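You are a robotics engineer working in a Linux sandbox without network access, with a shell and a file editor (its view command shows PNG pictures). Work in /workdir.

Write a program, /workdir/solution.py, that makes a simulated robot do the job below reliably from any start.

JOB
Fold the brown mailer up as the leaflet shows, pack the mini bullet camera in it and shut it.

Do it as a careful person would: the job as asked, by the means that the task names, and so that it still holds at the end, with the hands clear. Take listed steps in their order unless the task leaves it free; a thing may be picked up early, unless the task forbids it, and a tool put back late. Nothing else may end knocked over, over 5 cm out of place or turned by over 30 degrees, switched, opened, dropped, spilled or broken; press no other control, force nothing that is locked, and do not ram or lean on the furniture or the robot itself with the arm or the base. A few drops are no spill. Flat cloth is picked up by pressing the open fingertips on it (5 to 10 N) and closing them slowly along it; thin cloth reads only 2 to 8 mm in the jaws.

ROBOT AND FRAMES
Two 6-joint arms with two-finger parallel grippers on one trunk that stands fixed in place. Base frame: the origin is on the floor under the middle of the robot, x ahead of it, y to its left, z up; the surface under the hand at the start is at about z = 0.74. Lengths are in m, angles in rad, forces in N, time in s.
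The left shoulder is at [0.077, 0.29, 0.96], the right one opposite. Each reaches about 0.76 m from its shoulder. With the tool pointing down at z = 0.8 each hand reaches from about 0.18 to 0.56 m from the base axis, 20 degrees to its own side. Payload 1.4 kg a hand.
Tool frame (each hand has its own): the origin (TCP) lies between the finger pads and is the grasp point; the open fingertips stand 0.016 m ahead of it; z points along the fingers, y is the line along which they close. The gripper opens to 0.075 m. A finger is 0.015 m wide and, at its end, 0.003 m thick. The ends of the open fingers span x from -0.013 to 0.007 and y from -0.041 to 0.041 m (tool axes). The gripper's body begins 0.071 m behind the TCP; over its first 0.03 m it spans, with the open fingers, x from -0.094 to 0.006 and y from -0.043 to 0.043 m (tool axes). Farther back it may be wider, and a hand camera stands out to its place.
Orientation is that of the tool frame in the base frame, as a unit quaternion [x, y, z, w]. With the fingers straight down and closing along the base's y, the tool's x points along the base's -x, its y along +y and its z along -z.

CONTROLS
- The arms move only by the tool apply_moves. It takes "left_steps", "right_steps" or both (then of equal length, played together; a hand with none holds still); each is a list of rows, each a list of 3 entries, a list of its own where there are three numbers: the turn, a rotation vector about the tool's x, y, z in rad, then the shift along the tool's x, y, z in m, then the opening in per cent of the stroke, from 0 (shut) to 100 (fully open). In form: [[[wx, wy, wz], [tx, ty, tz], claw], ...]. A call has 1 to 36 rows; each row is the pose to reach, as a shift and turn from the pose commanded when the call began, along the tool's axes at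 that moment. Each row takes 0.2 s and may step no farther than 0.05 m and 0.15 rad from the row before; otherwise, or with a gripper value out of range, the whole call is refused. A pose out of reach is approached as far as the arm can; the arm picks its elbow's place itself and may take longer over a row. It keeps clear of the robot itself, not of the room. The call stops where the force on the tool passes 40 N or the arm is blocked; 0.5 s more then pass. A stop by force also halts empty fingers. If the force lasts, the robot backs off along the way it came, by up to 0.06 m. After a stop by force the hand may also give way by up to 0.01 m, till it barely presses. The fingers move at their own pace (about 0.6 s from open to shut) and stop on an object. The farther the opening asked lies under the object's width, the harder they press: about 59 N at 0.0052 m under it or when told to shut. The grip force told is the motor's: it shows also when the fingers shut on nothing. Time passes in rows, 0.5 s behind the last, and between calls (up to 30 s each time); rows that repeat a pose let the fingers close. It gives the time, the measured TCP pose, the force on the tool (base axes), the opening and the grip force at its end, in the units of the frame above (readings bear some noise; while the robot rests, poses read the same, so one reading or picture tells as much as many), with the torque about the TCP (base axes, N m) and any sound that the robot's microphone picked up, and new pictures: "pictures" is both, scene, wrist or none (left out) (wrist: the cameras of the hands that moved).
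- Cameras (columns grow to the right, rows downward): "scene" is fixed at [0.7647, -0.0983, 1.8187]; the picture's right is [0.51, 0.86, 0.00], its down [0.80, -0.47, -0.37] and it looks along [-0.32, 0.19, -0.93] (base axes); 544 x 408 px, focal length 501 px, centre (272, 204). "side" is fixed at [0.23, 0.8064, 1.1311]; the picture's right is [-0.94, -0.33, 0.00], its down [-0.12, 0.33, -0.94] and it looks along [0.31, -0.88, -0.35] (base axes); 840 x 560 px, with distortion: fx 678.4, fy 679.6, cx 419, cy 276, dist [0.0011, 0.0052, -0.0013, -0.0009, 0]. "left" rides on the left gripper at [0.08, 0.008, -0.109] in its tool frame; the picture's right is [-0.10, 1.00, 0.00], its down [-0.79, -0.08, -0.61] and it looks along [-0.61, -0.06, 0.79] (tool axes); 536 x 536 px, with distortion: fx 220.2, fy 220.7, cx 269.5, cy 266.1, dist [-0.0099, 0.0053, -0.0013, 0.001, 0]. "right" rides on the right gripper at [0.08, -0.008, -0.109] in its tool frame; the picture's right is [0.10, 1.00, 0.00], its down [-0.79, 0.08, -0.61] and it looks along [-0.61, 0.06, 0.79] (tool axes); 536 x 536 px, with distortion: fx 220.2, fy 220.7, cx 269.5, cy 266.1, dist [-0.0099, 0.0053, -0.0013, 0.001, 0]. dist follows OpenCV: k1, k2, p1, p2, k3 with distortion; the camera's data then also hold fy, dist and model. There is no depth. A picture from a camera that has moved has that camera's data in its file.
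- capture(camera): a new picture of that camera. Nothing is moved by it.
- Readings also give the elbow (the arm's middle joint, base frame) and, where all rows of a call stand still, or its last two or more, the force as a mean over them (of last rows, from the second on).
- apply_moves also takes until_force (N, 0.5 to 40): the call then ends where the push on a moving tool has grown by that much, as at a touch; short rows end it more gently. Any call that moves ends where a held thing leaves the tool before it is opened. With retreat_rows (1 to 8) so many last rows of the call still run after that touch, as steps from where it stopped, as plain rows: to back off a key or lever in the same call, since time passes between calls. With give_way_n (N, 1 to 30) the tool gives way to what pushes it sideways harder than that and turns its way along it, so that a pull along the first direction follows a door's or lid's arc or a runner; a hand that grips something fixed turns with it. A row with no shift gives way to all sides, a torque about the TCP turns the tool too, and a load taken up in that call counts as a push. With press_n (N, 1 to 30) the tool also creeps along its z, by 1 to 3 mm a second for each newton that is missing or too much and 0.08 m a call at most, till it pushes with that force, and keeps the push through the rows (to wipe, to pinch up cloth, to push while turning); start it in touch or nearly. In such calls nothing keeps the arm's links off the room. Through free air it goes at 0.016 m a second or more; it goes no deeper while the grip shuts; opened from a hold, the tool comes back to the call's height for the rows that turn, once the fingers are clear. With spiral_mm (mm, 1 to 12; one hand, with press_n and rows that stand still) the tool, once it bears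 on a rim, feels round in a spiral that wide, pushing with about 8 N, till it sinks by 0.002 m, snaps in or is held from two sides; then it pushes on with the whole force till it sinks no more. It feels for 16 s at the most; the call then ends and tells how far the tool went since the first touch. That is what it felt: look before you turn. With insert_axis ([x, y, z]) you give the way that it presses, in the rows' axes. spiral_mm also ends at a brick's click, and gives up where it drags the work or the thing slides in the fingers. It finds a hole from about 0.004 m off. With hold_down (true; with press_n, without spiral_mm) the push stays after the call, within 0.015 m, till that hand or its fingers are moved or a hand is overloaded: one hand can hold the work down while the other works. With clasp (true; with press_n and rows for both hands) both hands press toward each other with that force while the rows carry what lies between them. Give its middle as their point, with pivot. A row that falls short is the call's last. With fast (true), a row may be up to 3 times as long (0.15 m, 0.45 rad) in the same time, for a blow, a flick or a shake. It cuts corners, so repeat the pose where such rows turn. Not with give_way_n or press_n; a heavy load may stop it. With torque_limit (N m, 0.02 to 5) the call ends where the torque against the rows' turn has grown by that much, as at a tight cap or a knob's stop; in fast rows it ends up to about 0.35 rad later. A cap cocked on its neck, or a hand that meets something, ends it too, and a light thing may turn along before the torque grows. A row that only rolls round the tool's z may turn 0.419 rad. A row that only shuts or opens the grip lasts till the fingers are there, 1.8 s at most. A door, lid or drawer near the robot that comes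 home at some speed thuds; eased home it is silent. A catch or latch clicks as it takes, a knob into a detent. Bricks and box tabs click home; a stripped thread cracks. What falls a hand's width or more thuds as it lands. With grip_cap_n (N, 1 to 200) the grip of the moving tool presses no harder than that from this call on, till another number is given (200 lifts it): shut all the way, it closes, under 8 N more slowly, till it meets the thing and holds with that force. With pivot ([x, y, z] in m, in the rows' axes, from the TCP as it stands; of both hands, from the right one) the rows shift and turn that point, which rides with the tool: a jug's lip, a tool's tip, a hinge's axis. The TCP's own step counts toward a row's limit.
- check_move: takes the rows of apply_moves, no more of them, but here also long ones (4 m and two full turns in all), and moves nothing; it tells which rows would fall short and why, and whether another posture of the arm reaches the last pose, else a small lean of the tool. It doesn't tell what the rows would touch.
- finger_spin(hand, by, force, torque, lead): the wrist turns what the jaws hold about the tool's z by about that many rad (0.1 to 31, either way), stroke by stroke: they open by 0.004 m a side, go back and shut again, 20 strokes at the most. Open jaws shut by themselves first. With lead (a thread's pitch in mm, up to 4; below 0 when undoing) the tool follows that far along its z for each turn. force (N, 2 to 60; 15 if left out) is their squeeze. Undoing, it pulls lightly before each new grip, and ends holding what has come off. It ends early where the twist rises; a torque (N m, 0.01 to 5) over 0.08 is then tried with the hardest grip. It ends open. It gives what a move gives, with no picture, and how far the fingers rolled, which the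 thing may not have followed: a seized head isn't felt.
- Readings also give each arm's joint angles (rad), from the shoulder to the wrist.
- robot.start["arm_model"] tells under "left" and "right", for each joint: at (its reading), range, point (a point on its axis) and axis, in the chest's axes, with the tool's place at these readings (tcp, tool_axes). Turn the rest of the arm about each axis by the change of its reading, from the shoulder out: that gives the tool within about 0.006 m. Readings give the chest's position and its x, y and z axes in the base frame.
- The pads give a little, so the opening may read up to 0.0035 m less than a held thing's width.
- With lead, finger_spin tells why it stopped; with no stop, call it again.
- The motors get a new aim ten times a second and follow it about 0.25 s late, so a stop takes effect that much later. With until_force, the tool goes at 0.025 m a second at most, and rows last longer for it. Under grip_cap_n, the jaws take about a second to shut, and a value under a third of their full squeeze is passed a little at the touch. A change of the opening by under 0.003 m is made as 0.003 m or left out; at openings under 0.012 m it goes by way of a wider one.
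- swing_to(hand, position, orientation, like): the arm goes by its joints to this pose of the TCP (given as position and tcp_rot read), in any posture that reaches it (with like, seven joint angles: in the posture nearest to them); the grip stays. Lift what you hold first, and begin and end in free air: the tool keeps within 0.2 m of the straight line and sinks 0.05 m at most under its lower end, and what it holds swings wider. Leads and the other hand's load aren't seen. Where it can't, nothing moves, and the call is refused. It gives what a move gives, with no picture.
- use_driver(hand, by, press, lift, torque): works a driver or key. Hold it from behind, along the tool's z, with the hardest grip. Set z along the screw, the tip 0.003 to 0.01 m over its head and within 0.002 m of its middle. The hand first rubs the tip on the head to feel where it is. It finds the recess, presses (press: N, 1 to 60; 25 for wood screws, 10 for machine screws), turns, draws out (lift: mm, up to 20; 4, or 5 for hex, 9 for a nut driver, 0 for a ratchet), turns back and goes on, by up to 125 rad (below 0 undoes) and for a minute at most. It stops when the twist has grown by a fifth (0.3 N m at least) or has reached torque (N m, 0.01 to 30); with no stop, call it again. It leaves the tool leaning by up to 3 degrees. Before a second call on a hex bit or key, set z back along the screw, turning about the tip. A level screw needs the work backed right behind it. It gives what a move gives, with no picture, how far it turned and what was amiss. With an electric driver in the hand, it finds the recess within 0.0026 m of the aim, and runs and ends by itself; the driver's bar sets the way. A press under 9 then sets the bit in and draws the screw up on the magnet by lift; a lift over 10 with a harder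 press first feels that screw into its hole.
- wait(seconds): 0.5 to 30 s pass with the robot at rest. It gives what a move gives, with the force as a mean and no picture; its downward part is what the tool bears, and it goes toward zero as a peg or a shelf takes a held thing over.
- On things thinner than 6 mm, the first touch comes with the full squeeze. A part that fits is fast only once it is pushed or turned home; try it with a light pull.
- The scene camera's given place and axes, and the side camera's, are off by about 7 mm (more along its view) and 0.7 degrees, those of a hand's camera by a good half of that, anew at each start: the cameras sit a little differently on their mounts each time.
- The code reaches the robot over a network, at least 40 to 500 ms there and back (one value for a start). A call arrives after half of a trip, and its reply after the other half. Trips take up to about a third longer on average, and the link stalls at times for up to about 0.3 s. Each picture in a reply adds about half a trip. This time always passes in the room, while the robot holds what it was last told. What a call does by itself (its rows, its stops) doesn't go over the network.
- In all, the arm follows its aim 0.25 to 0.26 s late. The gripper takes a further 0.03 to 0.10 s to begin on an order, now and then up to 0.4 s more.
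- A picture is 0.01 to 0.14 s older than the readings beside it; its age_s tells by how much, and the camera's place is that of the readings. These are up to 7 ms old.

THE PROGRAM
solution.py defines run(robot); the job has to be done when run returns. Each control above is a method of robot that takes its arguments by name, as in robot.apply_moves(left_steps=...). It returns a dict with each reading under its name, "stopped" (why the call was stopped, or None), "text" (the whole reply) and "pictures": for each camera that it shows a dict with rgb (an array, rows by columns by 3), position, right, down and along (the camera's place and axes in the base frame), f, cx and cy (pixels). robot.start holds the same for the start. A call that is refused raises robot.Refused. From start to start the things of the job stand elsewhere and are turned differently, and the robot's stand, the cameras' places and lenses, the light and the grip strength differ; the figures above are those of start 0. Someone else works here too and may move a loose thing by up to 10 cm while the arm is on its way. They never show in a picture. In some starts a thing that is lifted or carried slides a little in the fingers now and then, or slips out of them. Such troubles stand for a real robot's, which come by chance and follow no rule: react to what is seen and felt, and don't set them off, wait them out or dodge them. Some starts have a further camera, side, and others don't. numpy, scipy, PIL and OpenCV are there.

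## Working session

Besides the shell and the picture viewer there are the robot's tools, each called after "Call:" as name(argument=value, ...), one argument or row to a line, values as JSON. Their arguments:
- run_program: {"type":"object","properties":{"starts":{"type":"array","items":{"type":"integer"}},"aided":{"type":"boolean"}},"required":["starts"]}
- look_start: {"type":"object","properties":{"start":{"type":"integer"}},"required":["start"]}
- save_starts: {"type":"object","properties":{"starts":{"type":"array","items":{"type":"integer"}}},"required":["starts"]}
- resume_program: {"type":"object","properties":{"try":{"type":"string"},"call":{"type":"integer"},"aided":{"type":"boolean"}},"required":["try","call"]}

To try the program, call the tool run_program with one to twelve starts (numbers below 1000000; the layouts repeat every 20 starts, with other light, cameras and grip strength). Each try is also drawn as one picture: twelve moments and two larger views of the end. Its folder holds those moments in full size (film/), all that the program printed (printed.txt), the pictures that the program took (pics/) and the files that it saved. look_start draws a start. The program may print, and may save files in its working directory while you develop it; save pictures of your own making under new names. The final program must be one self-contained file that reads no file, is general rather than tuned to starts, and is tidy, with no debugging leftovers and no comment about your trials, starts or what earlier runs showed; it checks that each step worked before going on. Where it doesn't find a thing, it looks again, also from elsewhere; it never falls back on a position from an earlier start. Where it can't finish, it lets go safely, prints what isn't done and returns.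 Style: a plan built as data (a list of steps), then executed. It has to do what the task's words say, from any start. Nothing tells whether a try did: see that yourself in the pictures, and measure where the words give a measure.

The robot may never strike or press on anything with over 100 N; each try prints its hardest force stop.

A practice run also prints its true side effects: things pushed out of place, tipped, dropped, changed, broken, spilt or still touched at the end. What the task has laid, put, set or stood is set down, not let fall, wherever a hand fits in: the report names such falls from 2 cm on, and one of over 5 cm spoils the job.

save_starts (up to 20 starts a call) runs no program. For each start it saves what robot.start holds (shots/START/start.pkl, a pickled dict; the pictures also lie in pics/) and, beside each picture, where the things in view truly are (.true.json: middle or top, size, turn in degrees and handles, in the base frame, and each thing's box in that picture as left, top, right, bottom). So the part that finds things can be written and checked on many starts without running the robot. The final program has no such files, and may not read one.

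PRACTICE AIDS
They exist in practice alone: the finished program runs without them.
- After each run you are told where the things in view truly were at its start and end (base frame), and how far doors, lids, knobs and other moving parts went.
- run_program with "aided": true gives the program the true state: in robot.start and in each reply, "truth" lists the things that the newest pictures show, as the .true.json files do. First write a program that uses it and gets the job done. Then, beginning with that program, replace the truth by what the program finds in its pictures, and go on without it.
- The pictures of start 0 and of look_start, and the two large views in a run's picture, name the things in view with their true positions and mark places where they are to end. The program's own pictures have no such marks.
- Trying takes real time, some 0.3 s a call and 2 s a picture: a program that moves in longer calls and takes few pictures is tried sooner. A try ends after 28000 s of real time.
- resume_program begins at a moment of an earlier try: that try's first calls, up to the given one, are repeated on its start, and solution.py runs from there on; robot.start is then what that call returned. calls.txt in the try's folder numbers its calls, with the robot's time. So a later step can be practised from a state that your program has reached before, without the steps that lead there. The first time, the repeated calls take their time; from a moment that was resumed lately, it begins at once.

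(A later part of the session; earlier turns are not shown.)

```bash
cd /workdir && cat src/b_sight.py; cat dev/devjob.py dev/build.py dev/brief.py
```

```text
# ---------------------------------------------------------------- seeing

CREASES = list(PANELS)[1:]
ITEM = np.array([42.0, 92.0, 42.0])     # the bullet camera, lying along its y
BROWNER = 0.29          # log(red / blue) of the card over that of the table
FINGER_END = np.array([5.0, 2.2, 15.0])     # what a hand's camera sees of a shut fingertip
UNKNOWNS = {'mailer': (100, 100, 30), **dict.fromkeys(CREASES, (0.5,)),
            **{f'{side} joints': (1, 1, 2, 3, 2, 2) for side in SIDES},
            **dict.fromkeys(SIDES, (2.5, 2.5, 5.5, 0.3, 0.3, 0.3)), **dict.fromkeys(('scene', 'side'), (5, 5, 11, 0.5, 0.5, 0.5))}
SLOTS = {name: slice(end - len(doubts), end) for (name, doubts), end in zip(UNKNOWNS.items(), np.cumsum([*map(len, UNKNOWNS.values())]))}


def lineage(name):
    return [name] + lineage(PANELS[name].parent) if name else []


def unit(vectors):
    return vectors / np.linalg.norm(vectors, axis=-1, keepdims=True)


class Slabs:
    """The panels as convex solids on the flat blank, with points along their edges."""

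    def __init__(self, spacing=6.0):
        planes, edges = [], []
        up = np.array([0.0, 0.0, 1.0])
        for number, panel in enumerate(PANELS.values()):
            corners = np.c_[panel.outline, np.zeros(len(panel.outline))]
            own = [(*up, -CARD), (*-up, 0)]
            for first, last in zip(corners, np.roll(corners, -1, axis=0)):
                along, count = unit(last - first), round(np.linalg.norm(last - first) / spacing)
                outward = np.cross(along, up)
                outward *= np.sign(outward @ (first - corners.mean(axis=0)))
                own.append((*outward, -outward @ first))
                for part, (height, face) in product((np.arange(count) + 0.5) / max(count, 1), ((CARD, up), (0, -up))):
                    point = first + part * (last - first) + height * up
                    if point[0] > -111 or abs(point[1]) > 13:       # not in the thumb notch
                        edges.append((number, point, along, outward, face))
            planes.append(own + own[:1] * (10 - len(own)))
        self.planes = np.array(planes)
        self.panel, self.points, self.along, self.outward, self.face = map(np.array, zip(*edges))

    def first_hit(self, frames, eye, points):
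        """Where the rays from the eye through these points first meet card, in parts of the way to each point."""
        planes = (self.planes @ np.linalg.inv(frames)).astype(np.float32)
        height = (planes @ np.r_[eye, 1]).astype(np.float32)[..., None]
        slope = planes[..., :3] @ (points - eye).T.astype(np.float32) + 1e-9
        crossing = -height / slope
        enter, leave = np.where(slope < 0, crossing, 0).max(axis=1), np.where(slope > 0, crossing, np.inf).min(axis=1)
        return np.where(enter < leave, enter, np.inf).min(axis=0)


SLABS = Slabs()
MOVED_BY = np.array([[name not in CREASES or name in lineage(panel) for name, doubts in UNKNOWNS.items() for _ in doubts] for panel in PANELS])


class Belief:
    """What is known of the mailer, the joints' offsets and the cameras' seats, with its covariance."""

    def __init__(self, values=None, covariance=None):
        doubts = np.concatenate(list(UNKNOWNS.values()))
        self.values = np.zeros(len(doubts)) if values is None else values.copy()
        self.covariance = np.diag(doubts ** 2) if covariance is None else covariance.copy()

    def __getitem__(self, name):
        return self.values[SLOTS[name]]

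    def changed(self, name, value):
        other = Belief(self.values, self.covariance)
        other.values[SLOTS[name]] = value
        return other

    def loosen(self, name, doubt):
        self.covariance[SLOTS[name], SLOTS[name]] += np.eye(len(self[name])) * np.square(doubt)

    def doubt(self, name):
        return np.sqrt(np.diag(self.covariance)[SLOTS[name]])

    @property
    def mailer(self):
        x, y, yaw = self['mailer']
        return Mailer(shift(x, y, TABLE_Z) @ turn(z=yaw), {'floor': 0.0, **{name: self[name][0] for name in CREASES}})

    def arm_joints(self, side, reading):
        return backward(side, read_tool(reading, side)) + np.radians(self[f'{side} joints'])


def spin(point, axis):
    """The twist of one degree about a line."""
    return np.radians(np.r_[axis, np.cross(point, axis)])


@dataclass
class Edges:
    """Points on the edges that a camera should see."""
    panel: np.ndarray
    points: np.ndarray
    pixels: np.ndarray
    normals: np.ndarray     # in the picture, away from the panel
    outer: np.ndarray       # True where no card lies behind


class View:
    def __init__(self, name, reading):
        picture = reading['pictures'][name]
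        self.name, self.reading = name, reading
        self.focal = np.array([picture['f'], picture.get('fy', picture['f'])])
        self.centre = np.array([picture['cx'], picture['cy']])
        self.said = rigid(np.multiply(picture['position'], 1000), np.c_[picture['right'], picture['down'], picture['along']])
        matrix = np.vstack([np.c_[np.diag(self.focal), self.centre], (0, 0, 1)])
        rgb = cv2.undistort(picture['rgb'], matrix, np.array(picture.get('dist', np.zeros(5)), float))
        rgb = cv2.GaussianBlur(rgb.astype(np.float32), (0, 0), 0.7) + 8
        self.light = np.log(rgb.mean(axis=2))
        self.brown = np.log(rgb[..., 0] / rgb[..., 2])
        self.light -= np.percentile(self.light, 85)
        self.brown = (self.brown - np.percentile(self.brown[self.light > -0.25], 15)) / BROWNER
        dark = (self.light < -0.65) & (cv2.blur(self.brown, (3, 3)) < 0.35)
        self.blind = cv2.dilate(cv2.morphologyEx(dark.astype(np.uint8), cv2.MORPH_OPEN, np.ones((4, 4))), np.ones((7, 7))).astype(np.float32)
        self.blind[:4] = self.blind[-4:] = self.blind[:, :4] = self.blind[:, -4:] = 1

    def frame(self, belief):
        seat = self.said @ shift(*belief[self.name][:3]) @ turn(*belief[self.name][3:])
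        if self.name not in SIDES:
            return seat
        return chain(self.name, belief.arm_joints(self.name, self.reading))[0] @ inverse(read_tool(self.reading, self.name)) @ seat

    def project(self, frame, points):
        own = place(inverse(frame), points)
        return own[..., :2] / np.maximum(own[..., 2:], 1) * self.focal + self.centre

    @staticmethod
    def sample(layer, pixels, outside=0.0):
        flat = pixels.reshape(len(pixels), -1, 2).astype(np.float32)
        return cv2.remap(layer, flat, None, cv2.INTER_LINEAR, borderValue=outside).reshape(pixels.shape[:-1])

    def behind_arms(self, belief, eye, points):
        hands = {side: Aim(chain(side, belief.arm_joints(side, self.reading))[0], self.reading[f'{side}_width'] * 1000) for side in SIDES}
        arms = np.vstack([balls(side, hand, True) for side, hand in hands.items() if side != self.name])
        toward, rays = arms[:, :3] - eye, unit(points - eye)
        depth = rays @ toward.T
        near = (toward ** 2).sum(axis=1) - depth ** 2 < arms[:, 3] ** 2
        return np.any(near & (depth > 0) & (depth < np.linalg.norm(points - eye, axis=1)[:, None]), axis=1)

    def edges(self, belief):
        frame, mailer = self.frame(belief), belief.mailer
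        eye, frames = frame[:3, 3], np.array([mailer.carried(name) for name in PANELS])
        axes = frames[SLABS.panel, :3, :3]
        points, along, outward, face = (np.einsum('nij,nj->ni', axes, part) for part in (SLABS.points, SLABS.along, SLABS.outward, SLABS.face))
        points += frames[SLABS.panel, :3, 3]
        sight, pixels = unit(points - eye), self.project(frame, points)
        rim = ((outward * sight).sum(axis=1) * (face * sight).sum(axis=1) < 0) & (self.sample(self.blind, pixels, 1) < 0.5)
        rim &= (np.abs((along * sight).sum(axis=1)) < 0.95) & ~self.behind_arms(belief, eye, points)
        panel, points, pixels, along, sight, away = (part[rim] for part in (SLABS.panel, points, pixels, along, sight, outward + face))
        across = unit(np.cross(along, sight))
        across *= np.sign((across * away).sum(axis=1))[:, None]
        beyond = (SLABS.first_hit(frames, eye, points + 2.5 * across) - 1) * np.linalg.norm(points - eye, axis=1)
        normals = unit(self.project(frame, points + along) - pixels)[:, ::-1] * (1, -1)
        normals *= np.sign((normals * (self.project(frame, points + across) - pixels)).sum(axis=1))[:, None]
        return Edges(*(part[beyond > 9] for part in (panel, points, pixels, normals, np.isinf(beyond))))

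    def contrasts(self, edges, reach):
        """How much the picture looks like each edge (0 to 1), every half pixel across it."""
        steps = np.arange(-2 * reach - 3, 2 * reach + 4) / 2
        tangents = edges.normals[:, ::-1] * (1, -1)
        grid = edges.pixels[:, None, None] + steps[:, None, None] * edges.normals[:, None, None] + np.array([[-1.5], [0], [1.5]]) * tangents[:, None, None]
        brown, light, blind = (self.sample(layer, grid).mean(axis=2) for layer in (self.brown, self.light, self.blind))
        strength = np.where(edges.outer[:, None], (brown[:, :-6] - brown[:, 6:]) / 0.5, np.abs(light[:, :-6] - light[:, 6:]) / 0.16)
        return steps[3:-3], np.tanh(np.maximum(strength, 0)) * (blind[:, 3:-3] < 0.5)

    def twists(self, belief):
        """How each unknown moves the card as seen from this camera."""
        mailer, frame = belief.mailer, self.frame(belief)
        twists = np.zeros((len(belief.values), 6))
        twists[SLOTS['mailer']] = [(0, 0, 0, 1, 0, 0), (0, 0, 0, 0, 1, 0), spin(mailer.frame[:3, 3], (0, 0, 1))]
        for name in CREASES:
            crease = mailer.crease(name)
            twists[SLOTS[name]] = spin(crease[:3, 3], -crease[:3, 1])
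        twists[SLOTS[self.name]] = [(0, 0, 0, *-axis) for axis in frame[:3, :3].T] + [spin(frame[:3, 3], -axis) for axis in frame[:3, :3].T]
        if self.name in SIDES:
            _, points, axes = chain(self.name, belief.arm_joints(self.name, self.reading))
            twists[SLOTS[f'{self.name} joints']] = [spin(point, -axis) for point, axis in zip(points, axes)]
        return twists

    def slopes(self, belief, points, normals):
        """How far points move along their normals in the picture, for each unknown; and the pixels to a mm there."""
        frame = self.frame(belief)
        own = place(inverse(frame), points)
        scaled = normals * self.focal / own[:, 2:]
        gradient = np.c_[scaled, -(scaled * own[:, :2]).sum(axis=1) / own[:, 2]] @ frame[:3, :3].T
        return np.c_[np.cross(points, gradient), gradient] @ self.twists(belief).T, self.focal[0] / own[:, 2]

    def matches(self, belief, reach):
        """The edges that are found near where they should be: slopes and misses in units of their noise, and weights."""
        edges = self.edges(belief)
        if not len(edges.points):
            return np.zeros((0, len(belief.values))), np.zeros(0), np.zeros(0)
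        slopes, scale = self.slopes(belief, edges.points, edges.normals)
        width = 1.5 + reach * scale[:, None]
        steps, contrast = self.contrasts(edges, int(min(width.max(), 50)) + 1)
        peaks = np.pad((contrast[:, 1:-1] >= contrast[:, :-2]) & (contrast[:, 1:-1] > contrast[:, 2:]), ((0, 0), (1, 1)))
        merit = contrast * peaks * np.maximum(1 - (steps / width) ** 2, 0)
        best, rows = merit.argmax(axis=1), np.arange(len(merit))
        found = merit[rows, best] > 0.3
        noise = np.hypot(0.5, scale * np.hypot(0.6, reach / 5))
        weights = np.where(edges.outer, 0.25, 0.1) * np.minimum(scale * 2, 1) * contrast[rows, best]
        return (slopes * MOVED_BY[edges.panel] / noise[:, None])[found], (steps[best] / noise)[found], weights[found]

    def marks(self, belief, slack=1.5):
        """For each edge point that should show, how well it does (-0.5 to 0.5)."""
        edges = self.edges(belief)
        if not len(edges.points):
            return edges, np.zeros(0)
        width = 1 + slack * self.focal[0] / place(inverse(self.frame(belief)), edges.points)[:, 2:]
        steps, contrast = self.contrasts(edges, int(min(width.max(), 20)) + 1)
        return edges, (contrast * (np.abs(steps) <= width)).max(axis=1) - 0.5


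def refine(prior, belief, views, reaches=(10, 6, 4, 2.5, 2.5)):
    """Fits the belief to the pictures, looking for each edge within so many mm, round by round."""
    known = np.linalg.inv(prior.covariance)
    for reach in reaches:
        slopes, misses, weights = (np.concatenate(part) for part in zip(*(view.matches(belief, reach) for view in views)))
        step = np.zeros(len(known))
        for _ in range(6):
            weighted = slopes.T * (weights / (1 + ((misses - slopes @ step) / 1.5) ** 2))
            information = known + weighted @ slopes
            step = np.linalg.solve(information, weighted @ misses + known @ (prior.values - belief.values))
        belief = Belief(belief.values + step, np.linalg.inv(information))
    return belief


def agreement(belief, views, slack=1.5):
    """The sum of all marks, and the part of the outline that shows where it should."""
    seen = [view.marks(belief, slack) for view in views]
    outline = np.concatenate([marks[edges.outer] for edges, marks in seen])
    return sum(marks.sum() for _, marks in seen), (outline > 0).sum() / (len(outline) + 10)


def scan(belief, views, name, expected, doubt):
    """Tries a crease at every angle that it may have."""
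    def merit(angle):
        return agreement(belief.changed(name, angle), views, 3)[0] - 2 * np.log1p(((angle - expected) / doubt) ** 2)

    return belief.changed(name, max([belief[name][0], *np.arange(-45 if 'front ear' in name else -12, 112, 6.0)], key=merit))


def search(belief, views, span, turning):
    """Tries the mailer all over the table, within `span` of where it was, for brown inside its outline and none outside."""
    mailer = belief.mailer
    frames = np.array([mailer.carried(name) for name in PANELS])
    grid = np.array([*product(np.arange(-150, 310, 20.0), np.arange(-250, 251, 20.0), [CARD / 2])])
    inside = np.vstack([place(frame, grid[np.all(grid @ planes[:, :3].T + planes[:, 3] < 0, axis=1)]) for frame, planes in zip(frames, SLABS.planes)])
    ground = place(mailer.frame, grid)
    ground = ground[np.linalg.norm(ground[:, None, :2] - inside[:, :2], axis=2).min(axis=1) < 55]
    steps = np.arange(-span, span + 1, max(span / 16, 5))
    shifts, yaws = np.array([*product(steps, steps, [0])]), np.arange(-turning, turning + 1, 5)
    merit = np.zeros((len(yaws), len(shifts)))
    for view in views:
        frame = view.frame(belief)
        outside = ground[np.isinf(SLABS.first_hit(frames, frame[:3, 3], ground))]
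        points, signs = np.vstack([inside, outside]), np.r_[np.ones(len(inside)), -np.ones(len(outside))]
        card = cv2.GaussianBlur(np.clip(view.brown - 0.55, -0.4, 0.4) * (1 - view.blind), (0, 0), 1.5)
        for row, yaw in zip(merit, yaws):
            turned = place(mailer.frame @ turn(z=yaw) @ inverse(mailer.frame), points)
            row += view.sample(card, view.project(frame, turned + shifts[:, None])) @ signs
< truncated lines 266-302 >
...er, view.project(frame, points))

        def patches(size, centres):
            return np.array([np.roll(cv2.blur(brown, size), (-y // cell, -x // cell), (0, 1)) for x, y in centres])

        inside = np.vstack([patches((3, 13), product((-12, 12), (-21, 21))), patches((9, 3), [(0, -39), (0, 39)])])
        outside = np.vstack([patches((3, 13), product((-24, 24), (-21, 21))), patches((9, 3), [(0, -54), (0, 54)])])
        marks = (outside - inside) / (np.abs(outside - inside) + 0.12)
        merit = (marks.mean(axis=0) + marks.min(axis=0) - inside.mean(axis=0)) / 2 - inside.std(axis=0)
        merit[(np.linalg.norm(grid, axis=2) > span) | (points[..., 0] > 640)] = -1
        peak = np.unravel_index(merit.argmax(), merit.shape)
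        if merit[peak] > best[0] and not view.behind_arms(belief, frame[:3, 3], points[peak][None])[0]:
            best = merit[peak], shift(*points[peak][:2], TABLE_Z) @ turn(z=yaw)
    return best[::-1]


def fit(prior, start, views, bent, reaches):
    """Refines a belief; creases that were bent, or whose edges do not show, are tried at other angles too."""
    belief = refine(prior, start, views, reaches)
    seen = [view.marks(belief) for view in views]
    panels, marks = np.concatenate([edges.panel for edges, _ in seen]), np.concatenate([marks for _, marks in seen])
    odd = [name for number, name in enumerate(PANELS) if number and marks[panels == number].sum() < -2]
    prior = Belief(prior.values, prior.covariance)
    for name in CREASES:
        if name in odd and name not in bent:
            prior.loosen(name, 8)
        if name in odd or name in bent:
            belief = scan(belief, views, name, prior[name][0], prior.doubt(name)[0])
    return refine(prior, belief, views, (5, 3.5, 2.5, 2.5))


class Eyes:
    """Keeps the belief up to date."""

    def __init__(self, arms):
        self.arms = arms
        self.belief = Belief().changed('mailer', (340, 150, 0))
        self.fixed = [name for name in ('scene', 'side') if name in arms.robot.start['pictures']]
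        self.views = {}

    def take(self, names):
        self.views = {name: View(name, {**self.arms.reading, **self.arms.robot.capture(camera=name)}) for name in names}
        return list(self.views.values())

    def find_blank(self, name, span, turning):
        """The first sight of the flat blank in a camera, which also tells how that camera is off."""
        views = self.take([name])
        prior = seat_camera(self.belief, views[0]) if name in SIDES else self.belief
        belief = refine(prior, search(prior, views, span, turning), views, (20, 12, 7, 4, 2.5, 2.5))
        if agreement(belief, views)[1] < 0.7:
            raise Trouble(f'the {name} camera does not show the blank')
        self.belief = belief

    def expect(self, name, value, doubt):
        self.belief = self.belief.changed(name, value)
        self.belief.loosen(name, doubt)

    def look(self, names, slid, bent):
        """Looks at the mailer, which may have slid by about so many mm, and whose creases in `bent` should now have these angles."""
        views = self.take(names)
        self.belief.loosen('mailer', (slid, slid, slid / 2))
        for name in CREASES:
            self.expect(name, bent.get(name, self.belief[name]), 15 if name in bent else 1.5)
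        for side in SIDES:
            self.belief.loosen(f'{side} joints', (0.15, 0.15, 0.2, 0.4, 0.4, 0.4))
        prior = self.belief
        belief = fit(prior, prior, views, bent, (6 + slid, 4 + slid / 2, 4))
        if agreement(belief, views)[1] < 0.82:
            prior.loosen('mailer', (100, 100, 30))
            others = [fit(prior, search(prior, views, span, turning), views, bent, (12, 7, 4)) for span, turning in ((40, 15), (130, 35))]
            belief = max([belief] + others, key=lambda other: agreement(other, views)[0])
        if agreement(belief, views)[1] < 0.6:
            raise Trouble('the mailer is not seen clearly')
        self.belief = belief

    def item(self, middle, span, least):
        """The bullet camera in the latest pictures, or None."""
        found = [spot_item(self.belief, view, middle, span) for view in self.views.values() if view.name != 'side']
        frame, merit = max(found, key=lambda pair: pair[1])
        return frame if merit > least else None
# ================================================================ development wrapper
import pickle,time,traceback,sys
OPT=dict(oracle=False,first=0,last=99,peek=(),split=99,cams=('side',),noside=False)
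def short(n): return ''.join(w[0] for w in n.split())
def fmt(v,d=0): return ' '.join('%.*f'%(d,x) for x in np.ravel(v)).replace('-0 ','0 ')
def why(side,ways,around=None):
    around=around or Obstacles(FURNITURE); o=[]
    for k,p in ways.items():
        Q=np.array([sum(motor_joints(side,g)) for g in p]); M=np.minimum(Q-LOWER,UPPER-Q); i,j=np.unravel_index(M.argmin(),M.shape)
        o.append('%s[%d] j%d%s %.2f r%.0f'%(k,i,j+1,'+' if UPPER[j]-Q[i,j]<Q[i,j]-LOWER[j] else '-',M[i,j],around.room(side,p)))
    return ' | '.join(o)
class Dev:
    out=None
    def __init__(s,r): s.r=r; s.n=0; s.log=[]; s.looks=[]; s.start=r.start; s.Refused=r.Refused; s.truth={}; s.item=None; s.step=-1; s.take(r.start); s.shots=0
    def say(s,*a): print(*a,file=s.out,flush=True)
    def take(s,o):
        for t in o.get('truth',[]):
            n=t['name'].replace('brown mailer ','')
            if n=='brown mailer': s.truth['mailer']=np.array([t['centre'][0]*1e3,t['centre'][1]*1e3,(t['yaw']+270)%360-180]); s.z=t['centre'][2]*1e3
            elif 'now' in t: s.truth[n]=np.array([t['now']]); s.fresh.add(n)
            elif 'camera' in n: s.item=t
    fresh=set(); z=741
    def __getattr__(s,k):
        f=getattr(s.r,k)
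        def g(**a):
            s.n+=1; o=f(**a)
            if o.get('pictures') or k=='capture': s.take(o); s.shots+=1
            o2={x:y for x,y in o.items() if x!='pictures'}; o2['shot']=s.shots; o2['pictures']={n:{x:y for x,y in p.items() if x!='rgb'} for n,p in o.get('pictures',{}).items()}
            s.last=o2; s.log.append(dict(n=s.n,k=k,a=a,o=o2,step=s.step))
            for l in o['text'].split('\n'):
                if any(w in l for w in('click','thud','crack','sound','HIT')): s.say('   heard #%d:'%s.n,l[:100])
            if o.get('stopped'): s.say('   stop #%d:'%s.n,o['stopped'][:100])
            return o
        return g
    def state(s): return ' '.join('%s=%.0f'%(short(n),s.truth[n][0]) for n in CREASES if n in s.truth and abs(s.truth[n][0]-s.shown.get(n,0))>1.5 and not s.shown.update({n:s.truth[n][0]}))+' @'+fmt(s.truth.get('mailer',[]))+(' z%.0f'%s.z if s.z>742.5 else '')
    shown={}
def plain(x):
    if isinstance(x,Aim): return ('Aim',vars(x))
    if isinstance(x,(Arm,Belief)): return (type(x).__name__,plain(vars(x)))
    if isinstance(x,dict): return {k:plain(v) for k,v in x.items()}
    if isinstance(x,list): return [plain(v) for v in x]
    if isinstance(x,tuple) and len(x)==2 and callable(x[1]): return ('hold',(x[0],x[1].__name__))
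    return x
def unplain(x):
    if isinstance(x,tuple) and x and isinstance(x[0],str):
        if x[0]=='Aim': return Aim(**x[1])
        if x[0]=='hold': return (x[1][0],globals()[x[1][1]])
        if x[0] in('Arm','Belief'): c=globals()[x[0]]; o=c.__new__(c); vars(o).update(unplain(x[1])); return o
    if isinstance(x,dict): return {k:unplain(v) for k,v in x.items()}
    if isinstance(x,list): return [unplain(v) for v in x]
    return x
def instrument(job,D):
    E,A=job.eyes,job.arms; look,take,move,item=E.look,E.take,A.move,E.item
    def take2(names):
        D.fresh=set(); D.taken={}
        for n in names:
            v=take([n]); D.taken[n]=(v[0] if v else None,{**{k:x for k,x in A.reading.items() if k not in('truth','text')},**D.last})
        E.views={n:v for n,(v,_) in D.taken.items() if v}; return list(E.views.values())
    def look2(names,slid,bent,*a):
        before=plain(E.belief); t=time.process_time(); ok=True
        try: look(names,slid,bent,*a)
        except Trouble:
            ok=False
            if not OPT['oracle']: raise
        finally:
            b=E.belief; T=D.truth; err={n:b[n][0]-T[n][0] for n in CREASES if n in T and n in D.fresh}; bad={n:e for n,e in err.items() if abs(e)>3}
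            D.looks.append(dict(step=D.step,n=D.n,before=before,after=plain(b),slid=slid,bent=bent,truth=dict(T),fresh=set(D.fresh),item=D.item,readings={n:r for n,(v,r) in D.taken.items()}))
            D.say('  L%d #%d %s q%.2f %.0fs |'%(len(D.looks)-1,D.n,''.join(n[0] for n in names),agreement(b,list(E.views.values()))[1] if E.views else 1,time.process_time()-t),D.state() if T else ' '.join('%s=%.0f'%(short(n),b[n][0]) for n in CREASES if abs(b[n][0])>3)+' @'+fmt(b['mailer']),
                  ('| d '+fmt(b['mailer']-T['mailer'])+' '+' '.join('%s%+.0f'%(short(n),e) for n,e in bad.items())) if T else '','' if ok else 'UNCLEAR')
            if OPT['oracle']:
                for n,e in bad.items():
                    if abs(e)>5: E.belief=E.belief.changed(n,T[n]); E.belief.loosen(n,2)
                if np.abs(b['mailer']-T['mailer']).max()>22: E.belief=E.belief.changed('mailer',T['mailer']); D.say('   POSE FIXED')
    def item2(*a):
        F=item(*a); t=D.item
        D.looks.append(dict(step=D.step,n=D.n,after=plain(E.belief),item=t,args=a,readings={n:r for n,(v,r) in D.taken.items()}))
        D.say('  I%d item'%(len(D.looks)-1),None if F is None else fmt([*F[:2,3],heading(F)]),'true',t and fmt([*np.multiply(t['centre'],1e3),t['yaw']])); return F
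    def move2(side,path,*a,**k):
        if D.step in OPT['peek'] and len(path)>OPT['split']:
            n=OPT['split']
            for i in range(0,len(path),n): move2(side,path[i:i+n],*a,**{**k,**({'rest':0} if i+n<len(path) else {})})
            return
        move(side,path,*a,**k)
        if D.step in OPT['peek'] and k.get('pace')!=45:
            for c in OPT['cams']: D.capture(camera=side if c=='hand' else c)
            I=inverse(job.mailer.frame); T=I@A.tool(side); C=I@A.arm[side].aim.tool; r=A.reading
            D.say('    #%d %s'%(D.n,side[0]),'tip',fmt(place(T,TIP)),'err',fmt(place(T,TIP)-place(C,TIP)),'F',fmt(I[:3,:3]@r.get(side+'_mean force',r[side+'_contact_force'])),'w%.0f g%.0f |'%(A.width(side),r[side+'_grip_force']),D.state())
    E.take,E.look,E.item,A.move=take2,look2,item2,move2
    rec=job.recover
    def rec2():
        D.say('   RECOVER #%d'%D.n,repr(sys.exc_info()[1])[9:150]); rec()
    job.recover=rec2
    def wrap(i,step):
        def done(j):
            if D.step!=i and D.out:
                pickle.dump(plain(dict(n=D.n,step=i,truth=D.truth,belief=E.belief,fixed=E.fixed,arm=A.arm,job={k:v for k,v in vars(j).items() if k not in('arms','eyes') and not callable(v)})),open('state_%d_%d.pkl'%(i,D.n),'wb'))
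            if D.step!=i: D.say('S%d #%d %s'%(i,D.n,step.goal))
            D.step=i; return step.done(j)
        def act(j,h):
            try: step.act(j,h)
            except Exception as e:
                if i==0: D.say('   TROUBLE #%d'%D.n,repr(e)[:200])
                raise
        return replace(step,done=done,act=act)
    return [wrap(i,s) for i,s in enumerate(PLAN)]
def run(robot):
    D=Dev(robot); D.out=open('dev.txt','w'); job=Job(D); first=OPT['first']
    if OPT['noside']: job.eyes.fixed=['scene']
    if STATE:
        st=unplain(pickle.loads(STATE)); D.n=st['n']; D.truth=st['truth']; job.eyes.belief=st['belief']; job.eyes.fixed=st['fixed']; job.arms.arm=st['arm']; vars(job).update(st['job']); first=OPT['first'] or st['step']
    plan=instrument(job,D); plan=[s if i>=first else replace(s,done=lambda j,s=s:D.step<0 or s.done(j)) for i,s in enumerate(plan)][:OPT['last']+1]
    try:
        left=execute(job,plan)
        if 'experiment' in globals(): experiment(job,D)
        D.say('END',[s.goal for s in left][:1]); print('left',[s.goal for s in left][:1]); job.back_off()
    except Exception: D.say(traceback.format_exc()[-900:]); print('exception at step',D.step)
    finally: pickle.dump(dict(calls=D.log,looks=D.looks),open('log.pkl','wb'))
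def mark(j,D,i=99):
    pickle.dump(plain(dict(n=D.n,step=i,truth=D.truth,belief=j.eyes.belief,fixed=j.eyes.fixed,arm=j.arms.arm,job={k:v for k,v in vars(j).items() if k not in('arms','eyes') and not callable(v)})),open('state_%d_%d.pkl'%(i,D.n),'wb')); D.say('MARK',D.n)
def tell(job,D,side,tag,cam='side'):
    D.capture(camera=side if cam=='hand' else cam); A=job.arms; I=inverse(job.mailer.frame); T=I@A.tool(side); C=I@A.arm[side].aim.tool; r=A.reading
    D.say('    #%d %s'%(D.n,tag),'tip',fmt(place(T,TIP)),'err',fmt(place(T,TIP)-place(C,TIP)),'F',fmt(I[:3,:3]@r[side+'_contact_force']),'w%.1f g%.0f |'%(A.width(side),r[side+'_grip_force']),fmt([D.truth[f'{side} {n}'] for n in SIDE_CREASES],1),D.state())
"""build.py ["key=value, ..."] [state.pkl] [experiment.py]: makes a dev solution.py;  build.py final: the tidy one"""
import sys,glob,py_compile,pickle
src='\n\n'.join(open(f).read() for f in sorted(glob.glob('/workdir/src/*.py')))
if sys.argv[1:]!=['final']:
    st=[open(a,'rb').read() for a in sys.argv[2:] if a.endswith('.pkl')]; st=st[0] if st else None
    if st: print('resume at call',pickle.loads(st)['n'])
    src+='\n\n'+open('/workdir/dev/devjob.py').read()+'\nOPT.update(dict(%s))\nSTATE=%r\n'%(sys.argv[1] if len(sys.argv)>1 else '',st)
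    src+=''.join(open(a).read() for a in sys.argv[2:] if a.endswith('.py'))
open('/workdir/solution.py','w').write(src)
py_compile.compile('/workdir/solution.py',doraise=True)
"""brief.py run [first step] [last step]: dev.txt without the looks that show nothing new"""
import sys,glob,re
a=int(sys.argv[2]) if len(sys.argv)>2 else 0; z=int(sys.argv[3]) if len(sys.argv)>3 else 99
for d in sorted(glob.glob('/workdir/runs/%s_start%s'%(*sys.argv[1].split('s'),'*')[:2])):
    print('==',d.split('/')[-1]); o=''; step=0; pose=None
    for l in open(d+'/dev.txt'):
        l=l.rstrip(); m=re.match(r'S(\d+) #(\d+)',l)
        if m:
            step=int(m[1])
            if a<=step<=z: o+='\nS%s#%s'%m.groups()
            continue
        if not a<=step<=z: continue
        m=re.match(r'  L(\d+) #(\d+) (\w+) q([\d.]+) (\d+)s \|(.*)@(\S+ \S+ \S+)( z\d+)? *(?:\| d (\S+ \S+ \S+))?(.*)',l)
        if m:
            p=[float(x) for x in m[7].split()]; moved=pose is None or max(abs(x-y) for x,y in zip(p,pose))>4
            extra=m[10].strip(); q=float(m[4])
            if m[6].strip() or moved or extra or q<.8 or m[8]:
                o+=' [L%s %s%s%s%s%s]'%(m[1],m[6].strip(),' @'+m[7] if moved else '',m[8] or '',' q%.2f'%q if q<.8 else '',' ERR '+extra if extra else '')
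                if moved: pose=p
            continue
        if 'heard' in l: o+=' <%s>'%' '.join(re.findall('click|thud|crack',l)); continue
        if '   stop #' in l: o+=' <%s %s>'%(l.split(':')[0].strip(),'left-tool' if 'left the tool' in l else 'force' if 'force' in l else 'blocked'); continue
        o+=' {%s}'%l.strip()[:110]
    print(o.strip())
```

```bash
cd /workdir && python3 dev/build.py "oracle=False"
```

```text
(no output)
```

Call:
run_program(
  starts=[21,23,27,29],
  aided=true,
)

```text
start 21: the program ran to its end; ended at 634 s after 395 calls; force stops 1, the hardest at 43 N; side effects: none; picture: runs/074_start21/film.png
truly, at the start (base frame, m): brown mailer middle [0.338, 0.14, 0.741], turned -128.0 degrees; mini bullet camera middle [0.376, -0.235, 0.761], turned -69.0 degrees; brown mailer inside top [0.341, 0.138, 0.743], turned -128.0 degrees; brown mailer front wall middle [0.273, 0.191, 0.741], turned to 0.0 degrees (shut 90.0, open 0.0); brown mailer right inner wall middle [0.224, -0.007, 0.741], turned to 0.0 degrees (shut 90.0, open 0.0); brown mailer right front ear middle [0.204, 0.1, 0.741], turned to -0.0 degrees (shut 90.0, open 0.0); brown mailer right wall top middle [0.243, 0.018, 0.741], turned to 0.0 degrees (shut 90.0, open 0.0); brown mailer left front ear middle [0.343, 0.28, 0.741], turned to -0.0 degrees (shut 90.0, open 0.0); brown mailer right back ear middle [0.333, 0.001, 0.741], turned to 0.0 degrees (shut 90.0, open 0.0); brown mailer right outer wall middle [0.263, 0.043, 0.741], turned to -0.0 degrees (shut 90.0, open 0.0); brown mailer back wall middle [0.404, 0.09, 0.741], turned to -0.0 degrees (shut 90.0, open 0.0); brown mailer left outer wall middle [0.413, 0.237, 0.741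], turned to -0.0 degrees (shut 90.0, open 0.0); brown mailer right lid wing middle [0.406, -0.042, 0.741], turned to 0.0 degrees (shut 90.0, open 0.0); brown mailer left wall top middle [0.433, 0.263, 0.741], turned to 0.0 degrees (shut 90.0, open 0.0); brown mailer left back ear middle [0.472, 0.18, 0.741], turned to 0.0 degrees (shut 90.0, open 0.0); brown mailer left inner wall middle [0.452, 0.288, 0.741], turned to 0.0 degrees (shut 90.0, open 0.0)
truly, at the end (base frame, m): brown mailer middle [0.439, -0.002, 0.741], turned -94.0 degrees; mini bullet camera middle [0.424, -0.417, 0.761], turned -180.0 degrees; brown mailer inside top [0.443, -0.003, 0.743], turned -94.0 degrees; brown mailer right inner wall middle [0.427, -0.189, 0.742], turned to 0.0 degrees (shut 90.0, open 0.0); brown mailer left wall top middle [0.447, 0.128, 0.789], turned to 38.0 degrees (shut 90.0, open 0.0); brown mailer right wall top middle [0.429, -0.157, 0.742], turned to -0.0 degrees (shut 90.0, open 0.0); brown mailer left inner wall middle [0.446, 0.102, 0.804], turned to 69.7 degrees (shut 90.0, open 0.0); brown mailer right front ear middle [0.398, -0.093, 0.772], turned to 82.3 degrees (shut 90.0, open 0.0); brown mailer right outer wall middle [0.431, -0.125, 0.742], turned to 0.2 degrees (shut 90.0, open 0.0); brown mailer left outer wall middle [0.446, 0.11, 0.764], turned to 49.7 degrees (shut 90.0, open 0.0); brown mailer left front ear middle [0.41, 0.093, 0.772], turned to 81.6 degrees (shut 90.0, open 0.0); brown mailer right lid wing middle [0.53, -0.112, 0.844], turned to -1.5 degrees (shut 90.0, open 0.0); brown mailer right back ear middle [0.476, -0.095, 0.776], turned to 89.3 degrees (shut 90.0, open 0.0); brown mailer left lid wing middle [0.543, 0.094, 0.844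], turned to -2.2 degrees (shut 90.0, open 0.0); brown mailer left back ear middle [0.488, 0.09, 0.776], turned to 78.1 degrees (shut 90.0, open 0.0); brown mailer front wall middle [0.381, 0.001, 0.77], turned to 81.3 degrees (shut 90.0, open 0.0)
truly, parts that move: brown mailer front wall turns from 90 (shut) to 0 (open) degrees: 0 at the start, 0 to 139.3 on the way, 81.3 at the end; brown mailer right inner wall turns from 90 (shut) to 0 (open) degrees: 0 at the start, 0 to 0 on the way, 0 at the end; brown mailer right front ear turns from 90 (shut) to 0 (open) degrees: -0 at the start, -9.1 to 152.9 on the way, 82.3 at the end; brown mailer right wall top turns from 90 (shut) to 0 (open) degrees: 0 at the start, -0.1 to 0 on the way, -0 at the end; brown mailer left front ear turns from 90 (shut) to 0 (open) degrees: -0 at the start, -9.1 to 148.8 on the way, 81.6 at the end; brown mailer right back ear turns from 90 (shut) to 0 (open) degrees: 0 at the start, -0.3 to 161.9 on the way, 89.3 at the end; brown mailer right outer wall turns from 90 (shut) to 0 (open) degrees: -0 at the start, -0 to 7.1 on the way, 0.2 at the end; brown mailer back wall turns from 90 (shut) to 0 (open) degrees: -0 at the start, -0 to 130 on the way, 67.7 at the end
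lift the front wall: the left arm was stopped: stopped in row 17 (left hand): the force on the tool passed its limit at 43 N (the readings are from after the stop); the commanded pose is now the measured one
left ['roll the left side over its ears']

start 23: the program ran to its end; ended at 739 s after 433 calls; force stops 1, the hardest at 51 N; side effects: none; picture: runs/074_start23/film.png
truly, at the start (base frame, m): brown mailer middle [0.38, 0.175, 0.741], turned -62.0 degrees; mini bullet camera middle [0.518, -0.121, 0.761], turned 93.0 degrees; brown mailer inside top [0.383, 0.177, 0.743], turned -62.0 degrees; brown mailer left outer wall middle [0.323, 0.284, 0.741], turned to -0.0 degrees (shut 90.0, open 0.0); brown mailer left front ear middle [0.255, 0.238, 0.741], turned to -0.0 degrees (shut 90.0, open 0.0); brown mailer left wall top middle [0.308, 0.312, 0.741], turned to 0.0 degrees (shut 90.0, open 0.0); brown mailer front wall middle [0.306, 0.137, 0.741], turned to 0.0 degrees (shut 90.0, open 0.0); brown mailer left back ear middle [0.4, 0.313, 0.741], turned to 0.0 degrees (shut 90.0, open 0.0); brown mailer left inner wall middle [0.294, 0.34, 0.741], turned to 0.0 degrees (shut 90.0, open 0.0); brown mailer back wall middle [0.454, 0.213, 0.741], turned to -0.0 degrees (shut 90.0, open 0.0); brown mailer left lid wing middle [0.478, 0.343, 0.741], turned to 0.0 degrees (shut 90.0, open 0.0); brown mailer right front ear middle [0.36, 0.036, 0.741], turned to -0.0 degrees (shut 90.0, open 0.0); brown mailer right outer wall middle [0.436, 0.066, 0.741], turned to -0.0 degrees (shut 90.0, open 0.0); brown mailer lid middle [0.526, 0.251, 0.741], turned to -0.0 degrees (shut 90.0, open 0.0); brown mailer right back ear middle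 [0.505, 0.112, 0.741], turned to 0.0 degrees (shut 90.0, open 0.0); brown mailer right wall top middle [0.451, 0.038, 0.741], turned to 0.0 degrees (shut 90.0, open 0.0)
truly, at the end (base frame, m): brown mailer middle [0.367, 0.013, 0.741], turned -92.0 degrees; mini bullet camera middle [0.424, -0.405, 0.761], turned 1.0 degrees; brown mailer inside top [0.371, 0.013, 0.743], turned -92.0 degrees; brown mailer left lid wing middle [0.426, 0.114, 0.853], turned to -1.5 degrees (shut 90.0, open 0.0); brown mailer right lid wing middle [0.42, -0.092, 0.853], turned to -1.1 degrees (shut 90.0, open 0.0); brown mailer left wall top middle [0.37, 0.103, 0.8], turned to 82.2 degrees (shut 90.0, open 0.0); brown mailer left outer wall middle [0.37, 0.106, 0.771], turned to 89.6 degrees (shut 90.0, open 0.0); brown mailer left inner wall middle [0.37, 0.099, 0.772], turned to 97.0 degrees (shut 90.0, open 0.0); brown mailer right wall top middle [0.364, -0.077, 0.8], turned to 81.6 degrees (shut 90.0, open 0.0); brown mailer left back ear middle [0.4, 0.102, 0.769], turned to 89.5 degrees (shut 90.0, open 0.0); brown mailer right outer wall middle [0.364, -0.081, 0.771], turned to 89.6 degrees (shut 90.0, open 0.0); brown mailer right back ear middle [0.394, -0.078, 0.769], turned to 89.5 degrees (shut 90.0, open 0.0); brown mailer right inner wall middle [0.364, -0.074, 0.772], turned to 97.6 degrees (shut 90.0, open 0.0); brown mailer tuck flap middle [0.424, 0.011, 0.93], turned to 0.0 degrees (shut 90.0, open 0.0); brown mailer lid middle [0.423, 0.011, 0.852], turned to -0.7 degrees (shut 90.0, open 0.0); brown mailer front wall middle [0.312, 0.015, 0.77], turned to 89.0 degrees (shut 90.0, open 0.0)
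truly, parts that move: brown mailer left outer wall turns from 90 (shut) to 0 (open) degrees: -0 at the start, -2 to 90.3 on the way, 89.6 at the end; brown mailer left front ear turns from 90 (shut) to 0 (open) degrees: -0 at the start, -8.6 to 154.6 on the way, 89.5 at the end; brown mailer left wall top turns from 90 (shut) to 0 (open) degrees: 0 at the start, -0.1 to 84 on the way, 82.2 at the end; brown mailer front wall turns from 90 (shut) to 0 (open) degrees: 0 at the start, 0 to 139.1 on the way, 89 at the end; brown mailer left back ear turns from 90 (shut) to 0 (open) degrees: 0 at the start, 0 to 153.5 on the way, 89.5 at the end; brown mailer left inner wall turns from 90 (shut) to 0 (open) degrees: 0 at the start, -0.1 to 112.5 on the way, 97 at the end; brown mailer back wall turns from 90 (shut) to 0 (open) degrees: -0 at the start, -0 to 128.9 on the way, 89.4 at the end; brown mailer left lid wing turns from 90 (shut) to 0 (open) degrees: 0 at the start, -15 to 0.1 on the way, -1.5 at the end
roll the right side over its ears: the right arm was stopped: ["right hand out of reach, approached as far as the arm can: row 16 (row 16: the arm would meet the robot's body; short by 0.004 m and 0.017 rad)"]
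click the right tabs into their slots: the left arm cannot get there
click the right tabs into their slots: the left arm cannot get there
click the right tabs into their slots: the left arm cannot get there
left ['click the right tabs into their slots']

start 27: the program ran to its end; ended at 281 s after 183 calls; force stops 1, the hardest at 40 N; side effects: none; picture: runs/074_start27/film.png
truly, at the start (base frame, m): brown mailer middle [0.422, 0.157, 0.741], turned -58.0 degrees; mini bullet camera middle [0.467, -0.106, 0.761], turned 98.0 degrees; brown mailer inside top [0.426, 0.159, 0.743], turned -58.0 degrees; brown mailer left front ear middle [0.293, 0.21, 0.741], turned to -0.0 degrees (shut 90.0, open 0.0); brown mailer left outer wall middle [0.358, 0.261, 0.741], turned to -0.0 degrees (shut 90.0, open 0.0); brown mailer left wall top middle [0.341, 0.288, 0.741], turned to 0.0 degrees (shut 90.0, open 0.0); brown mailer left inner wall middle [0.324, 0.315, 0.741], turned to 0.0 degrees (shut 90.0, open 0.0); brown mailer front wall middle [0.352, 0.113, 0.741], turned to 0.0 degrees (shut 90.0, open 0.0); brown mailer left back ear middle [0.432, 0.296, 0.741], turned to 0.0 degrees (shut 90.0, open 0.0); brown mailer back wall middle [0.493, 0.201, 0.741], turned to -0.0 degrees (shut 90.0, open 0.0); brown mailer left lid wing middle [0.508, 0.331, 0.741], turned to 0.0 degrees (shut 90.0, open 0.0); brown mailer right front ear middle [0.413, 0.017, 0.741], turned to -0.0 degrees (shut 90.0, open 0.0); brown mailer lid middle [0.562, 0.243, 0.741], turned to -0.0 degrees (shut 90.0, open 0.0); brown mailer right outer wall middle [0.487, 0.053, 0.741], turned to -0.0 degrees (shut 90.0, open 0.0); brown mailer right back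 ear middle [0.551, 0.103, 0.741], turned to 0.0 degrees (shut 90.0, open 0.0); brown mailer right wall top middle [0.504, 0.025, 0.741], turned to 0.0 degrees (shut 90.0, open 0.0)
truly, at the end (base frame, m): brown mailer middle [0.486, -0.003, 0.741], turned -97.0 degrees; mini bullet camera middle [0.421, -0.405, 0.761], turned 1.0 degrees; brown mailer inside top [0.49, -0.004, 0.743], turned -97.0 degrees; brown mailer right inner wall middle [0.464, -0.189, 0.742], turned to 0.0 degrees (shut 90.0, open 0.0); brown mailer right wall top middle [0.468, -0.157, 0.742], turned to -0.0 degrees (shut 90.0, open 0.0); brown mailer right front ear middle [0.393, -0.107, 0.75], turned to 0.5 degrees (shut 90.0, open 0.0); brown mailer left front ear middle [0.419, 0.119, 0.75], turned to 1.2 degrees (shut 90.0, open 0.0); brown mailer left inner wall middle [0.507, 0.182, 0.742], turned to -0.0 degrees (shut 90.0, open 0.0); brown mailer right outer wall middle [0.471, -0.125, 0.742], turned to 0.0 degrees (shut 90.0, open 0.0); brown mailer left wall top middle [0.504, 0.151, 0.742], turned to 0.9 degrees (shut 90.0, open 0.0); brown mailer right back ear middle [0.54, -0.124, 0.765], turned to -0.2 degrees (shut 90.0, open 0.0); brown mailer right lid wing middle [0.584, -0.119, 0.837], turned to 0.2 degrees (shut 90.0, open 0.0); brown mailer left outer wall middle [0.5, 0.118, 0.742], turned to 0.0 degrees (shut 90.0, open 0.0); brown mailer left back ear middle [0.559, 0.101, 0.77], turned to 20.9 degrees (shut 90.0, open 0.0); brown mailer left lid wing middle [0.61, 0.086, 0.836], turned to -4.3 degrees (shut 90.0, open 0.0); brown mailer front wall middle [0.405, 0.006, 0.75], turned to 17.8 degrees (shut 90.0, open 0.0)
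truly, parts that move: brown mailer left front ear turns from 90 (shut) to 0 (open) degrees: -0 at the start, -0 to 1.4 on the way, 1.2 at the end; brown mailer left outer wall turns from 90 (shut) to 0 (open) degrees: -0 at the start, -2.3 to 1.3 on the way, 0 at the end; brown mailer left wall top turns from 90 (shut) to 0 (open) degrees: 0 at the start, -0.1 to 1.9 on the way, 0.9 at the end; brown mailer left inner wall turns from 90 (shut) to 0 (open) degrees: 0 at the start, 0 to 0 on the way, -0 at the end; brown mailer front wall turns from 90 (shut) to 0 (open) degrees: 0 at the start, 0 to 39.5 on the way, 17.8 at the end; brown mailer left back ear turns from 90 (shut) to 0 (open) degrees: 0 at the start, 0 to 96.2 on the way, 20.9 at the end; brown mailer back wall turns from 90 (shut) to 0 (open) degrees: -0 at the start, -0 to 128.9 on the way, 59.3 at the end; brown mailer left lid wing turns from 90 (shut) to 0 (open) degrees: 0 at the start, -17.4 to 0.1 on the way, -4.3 at the end
lift the front wall: the left arm was stopped: stopped in row 36 (left hand): the force on the tool passed its limit at 40 N (the readings are from after the stop); the commanded pose is now the measured one
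lift the front wall: the left arm was stopped: stopped in row 17 (left hand): the arm was blocked (hand on something outside); the commanded pose is now the measured one
raise the front wall: the left arm cannot get there
raise the front wall: the left arm cannot get there
raise the front wall: the left arm cannot get there
raise the front wall: the left arm cannot get there
left ['raise the front wall']

start 29: the program ran to its end; ended at 105 s after 86 calls; force stops 0; side effects: none; picture: runs/074_start29/film.png
truly, at the start (base frame, m): brown mailer middle [0.405, 0.043, 0.741], turned -63.0 degrees; mini bullet camera middle [0.512, -0.253, 0.761], turned 73.0 degrees; brown mailer inside top [0.409, 0.045, 0.743], turned -63.0 degrees; brown mailer left inner wall middle [0.322, 0.21, 0.741], turned to 0.0 degrees (shut 90.0, open 0.0); brown mailer left wall top middle [0.336, 0.182, 0.741], turned to 0.0 degrees (shut 90.0, open 0.0); brown mailer left outer wall middle [0.351, 0.153, 0.741], turned to -0.0 degrees (shut 90.0, open 0.0); brown mailer left back ear middle [0.428, 0.181, 0.741], turned to 0.0 degrees (shut 90.0, open 0.0); brown mailer left lid wing middle [0.507, 0.209, 0.741], turned to 0.0 degrees (shut 90.0, open 0.0); brown mailer left front ear middle [0.281, 0.108, 0.741], turned to -0.0 degrees (shut 90.0, open 0.0)
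truly, at the end (base frame, m): brown mailer middle [0.415, 0.023, 0.742], turned -66.0 degrees; mini bullet camera middle [0.412, -0.42, 0.761], turned 0.0 degrees; brown mailer inside top [0.418, 0.025, 0.743], turned -66.0 degrees; brown mailer left inner wall middle [0.338, 0.193, 0.742], turned to 0.0 degrees (shut 90.0, open 0.0); brown mailer left wall top middle [0.351, 0.164, 0.742], turned to 0.0 degrees (shut 90.0, open 0.0); brown mailer left back ear middle [0.442, 0.16, 0.746], turned to 10.0 degrees (shut 90.0, open 0.0); brown mailer left outer wall middle [0.364, 0.134, 0.742], turned to 0.0 degrees (shut 90.0, open 0.0); brown mailer right front ear middle [0.387, -0.114, 0.742], turned to 0.0 degrees (shut 90.0, open 0.0); brown mailer left lid wing middle [0.522, 0.185, 0.742], turned to 0.1 degrees (shut 90.0, open 0.0); brown mailer right inner wall middle [0.492, -0.147, 0.742], turned to 0.0 degrees (shut 90.0, open 0.0); brown mailer left front ear middle [0.293, 0.093, 0.742], turned to 0.0 degrees (shut 90.0, open 0.0); brown mailer right wall top middle [0.479, -0.118, 0.742], turned to 0.0 degrees (shut 90.0, open 0.0); brown mailer right outer wall middle [0.465, -0.089, 0.742], turned to 0.0 degrees (shut 90.0, open 0.0); brown mailer back wall middle [0.49, 0.057, 0.741], turned to 0.0 degrees (shut 90.0, open 0.0); brown mailer front wall middle [0.339, -0.011, 0.742], turned to -0.0 degrees (shut 90.0, open 0.0); brown mailer lid middle [0.564, 0.091, 0.742], turned to 0.0 degrees (shut 90.0, open 0.0)
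truly, parts that move: brown mailer left inner wall turns from 90 (shut) to 0 (open) degrees: 0 at the start, 0 to 0 on the way, 0 at the end; brown mailer left wall top turns from 90 (shut) to 0 (open) degrees: 0 at the start, 0 to 0 on the way, 0 at the end; brown mailer left outer wall turns from 90 (shut) to 0 (open) degrees: -0 at the start, -0 to -0 on the way, 0 at the end; brown mailer left back ear turns from 90 (shut) to 0 (open) degrees: 0 at the start, 0 to 44.7 on the way, 10 at the end; brown mailer left lid wing turns from 90 (shut) to 0 (open) degrees: 0 at the start, 0 to 0.1 on the way, 0.1 at the end; brown mailer left front ear turns from 90 (shut) to 0 (open) degrees: -0 at the start, -0 to -0 on the way, 0 at the end; brown mailer right front ear turns from 90 (shut) to 0 (open) degrees: -0 at the start, -0 to -0 on the way, 0 at the end; brown mailer right inner wall turns from 90 (shut) to 0 (open) degrees: 0 at the start, 0 to 0 on the way, 0 at the end
lift the left back ear: the left arm was stopped: stopped in row 4 (left hand): the arm was blocked (hand on something outside); the commanded pose is now the measured one
lift the left back ear: the left arm cannot get there
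lift the left back ear: the left arm cannot get there
lift the left back ear: the left arm cannot get there
lift the left back ear: the left arm cannot get there
lift the left back ear: the left arm cannot get there
lift the left back ear: the left arm cannot get there
left ['lift the left back ear']
```

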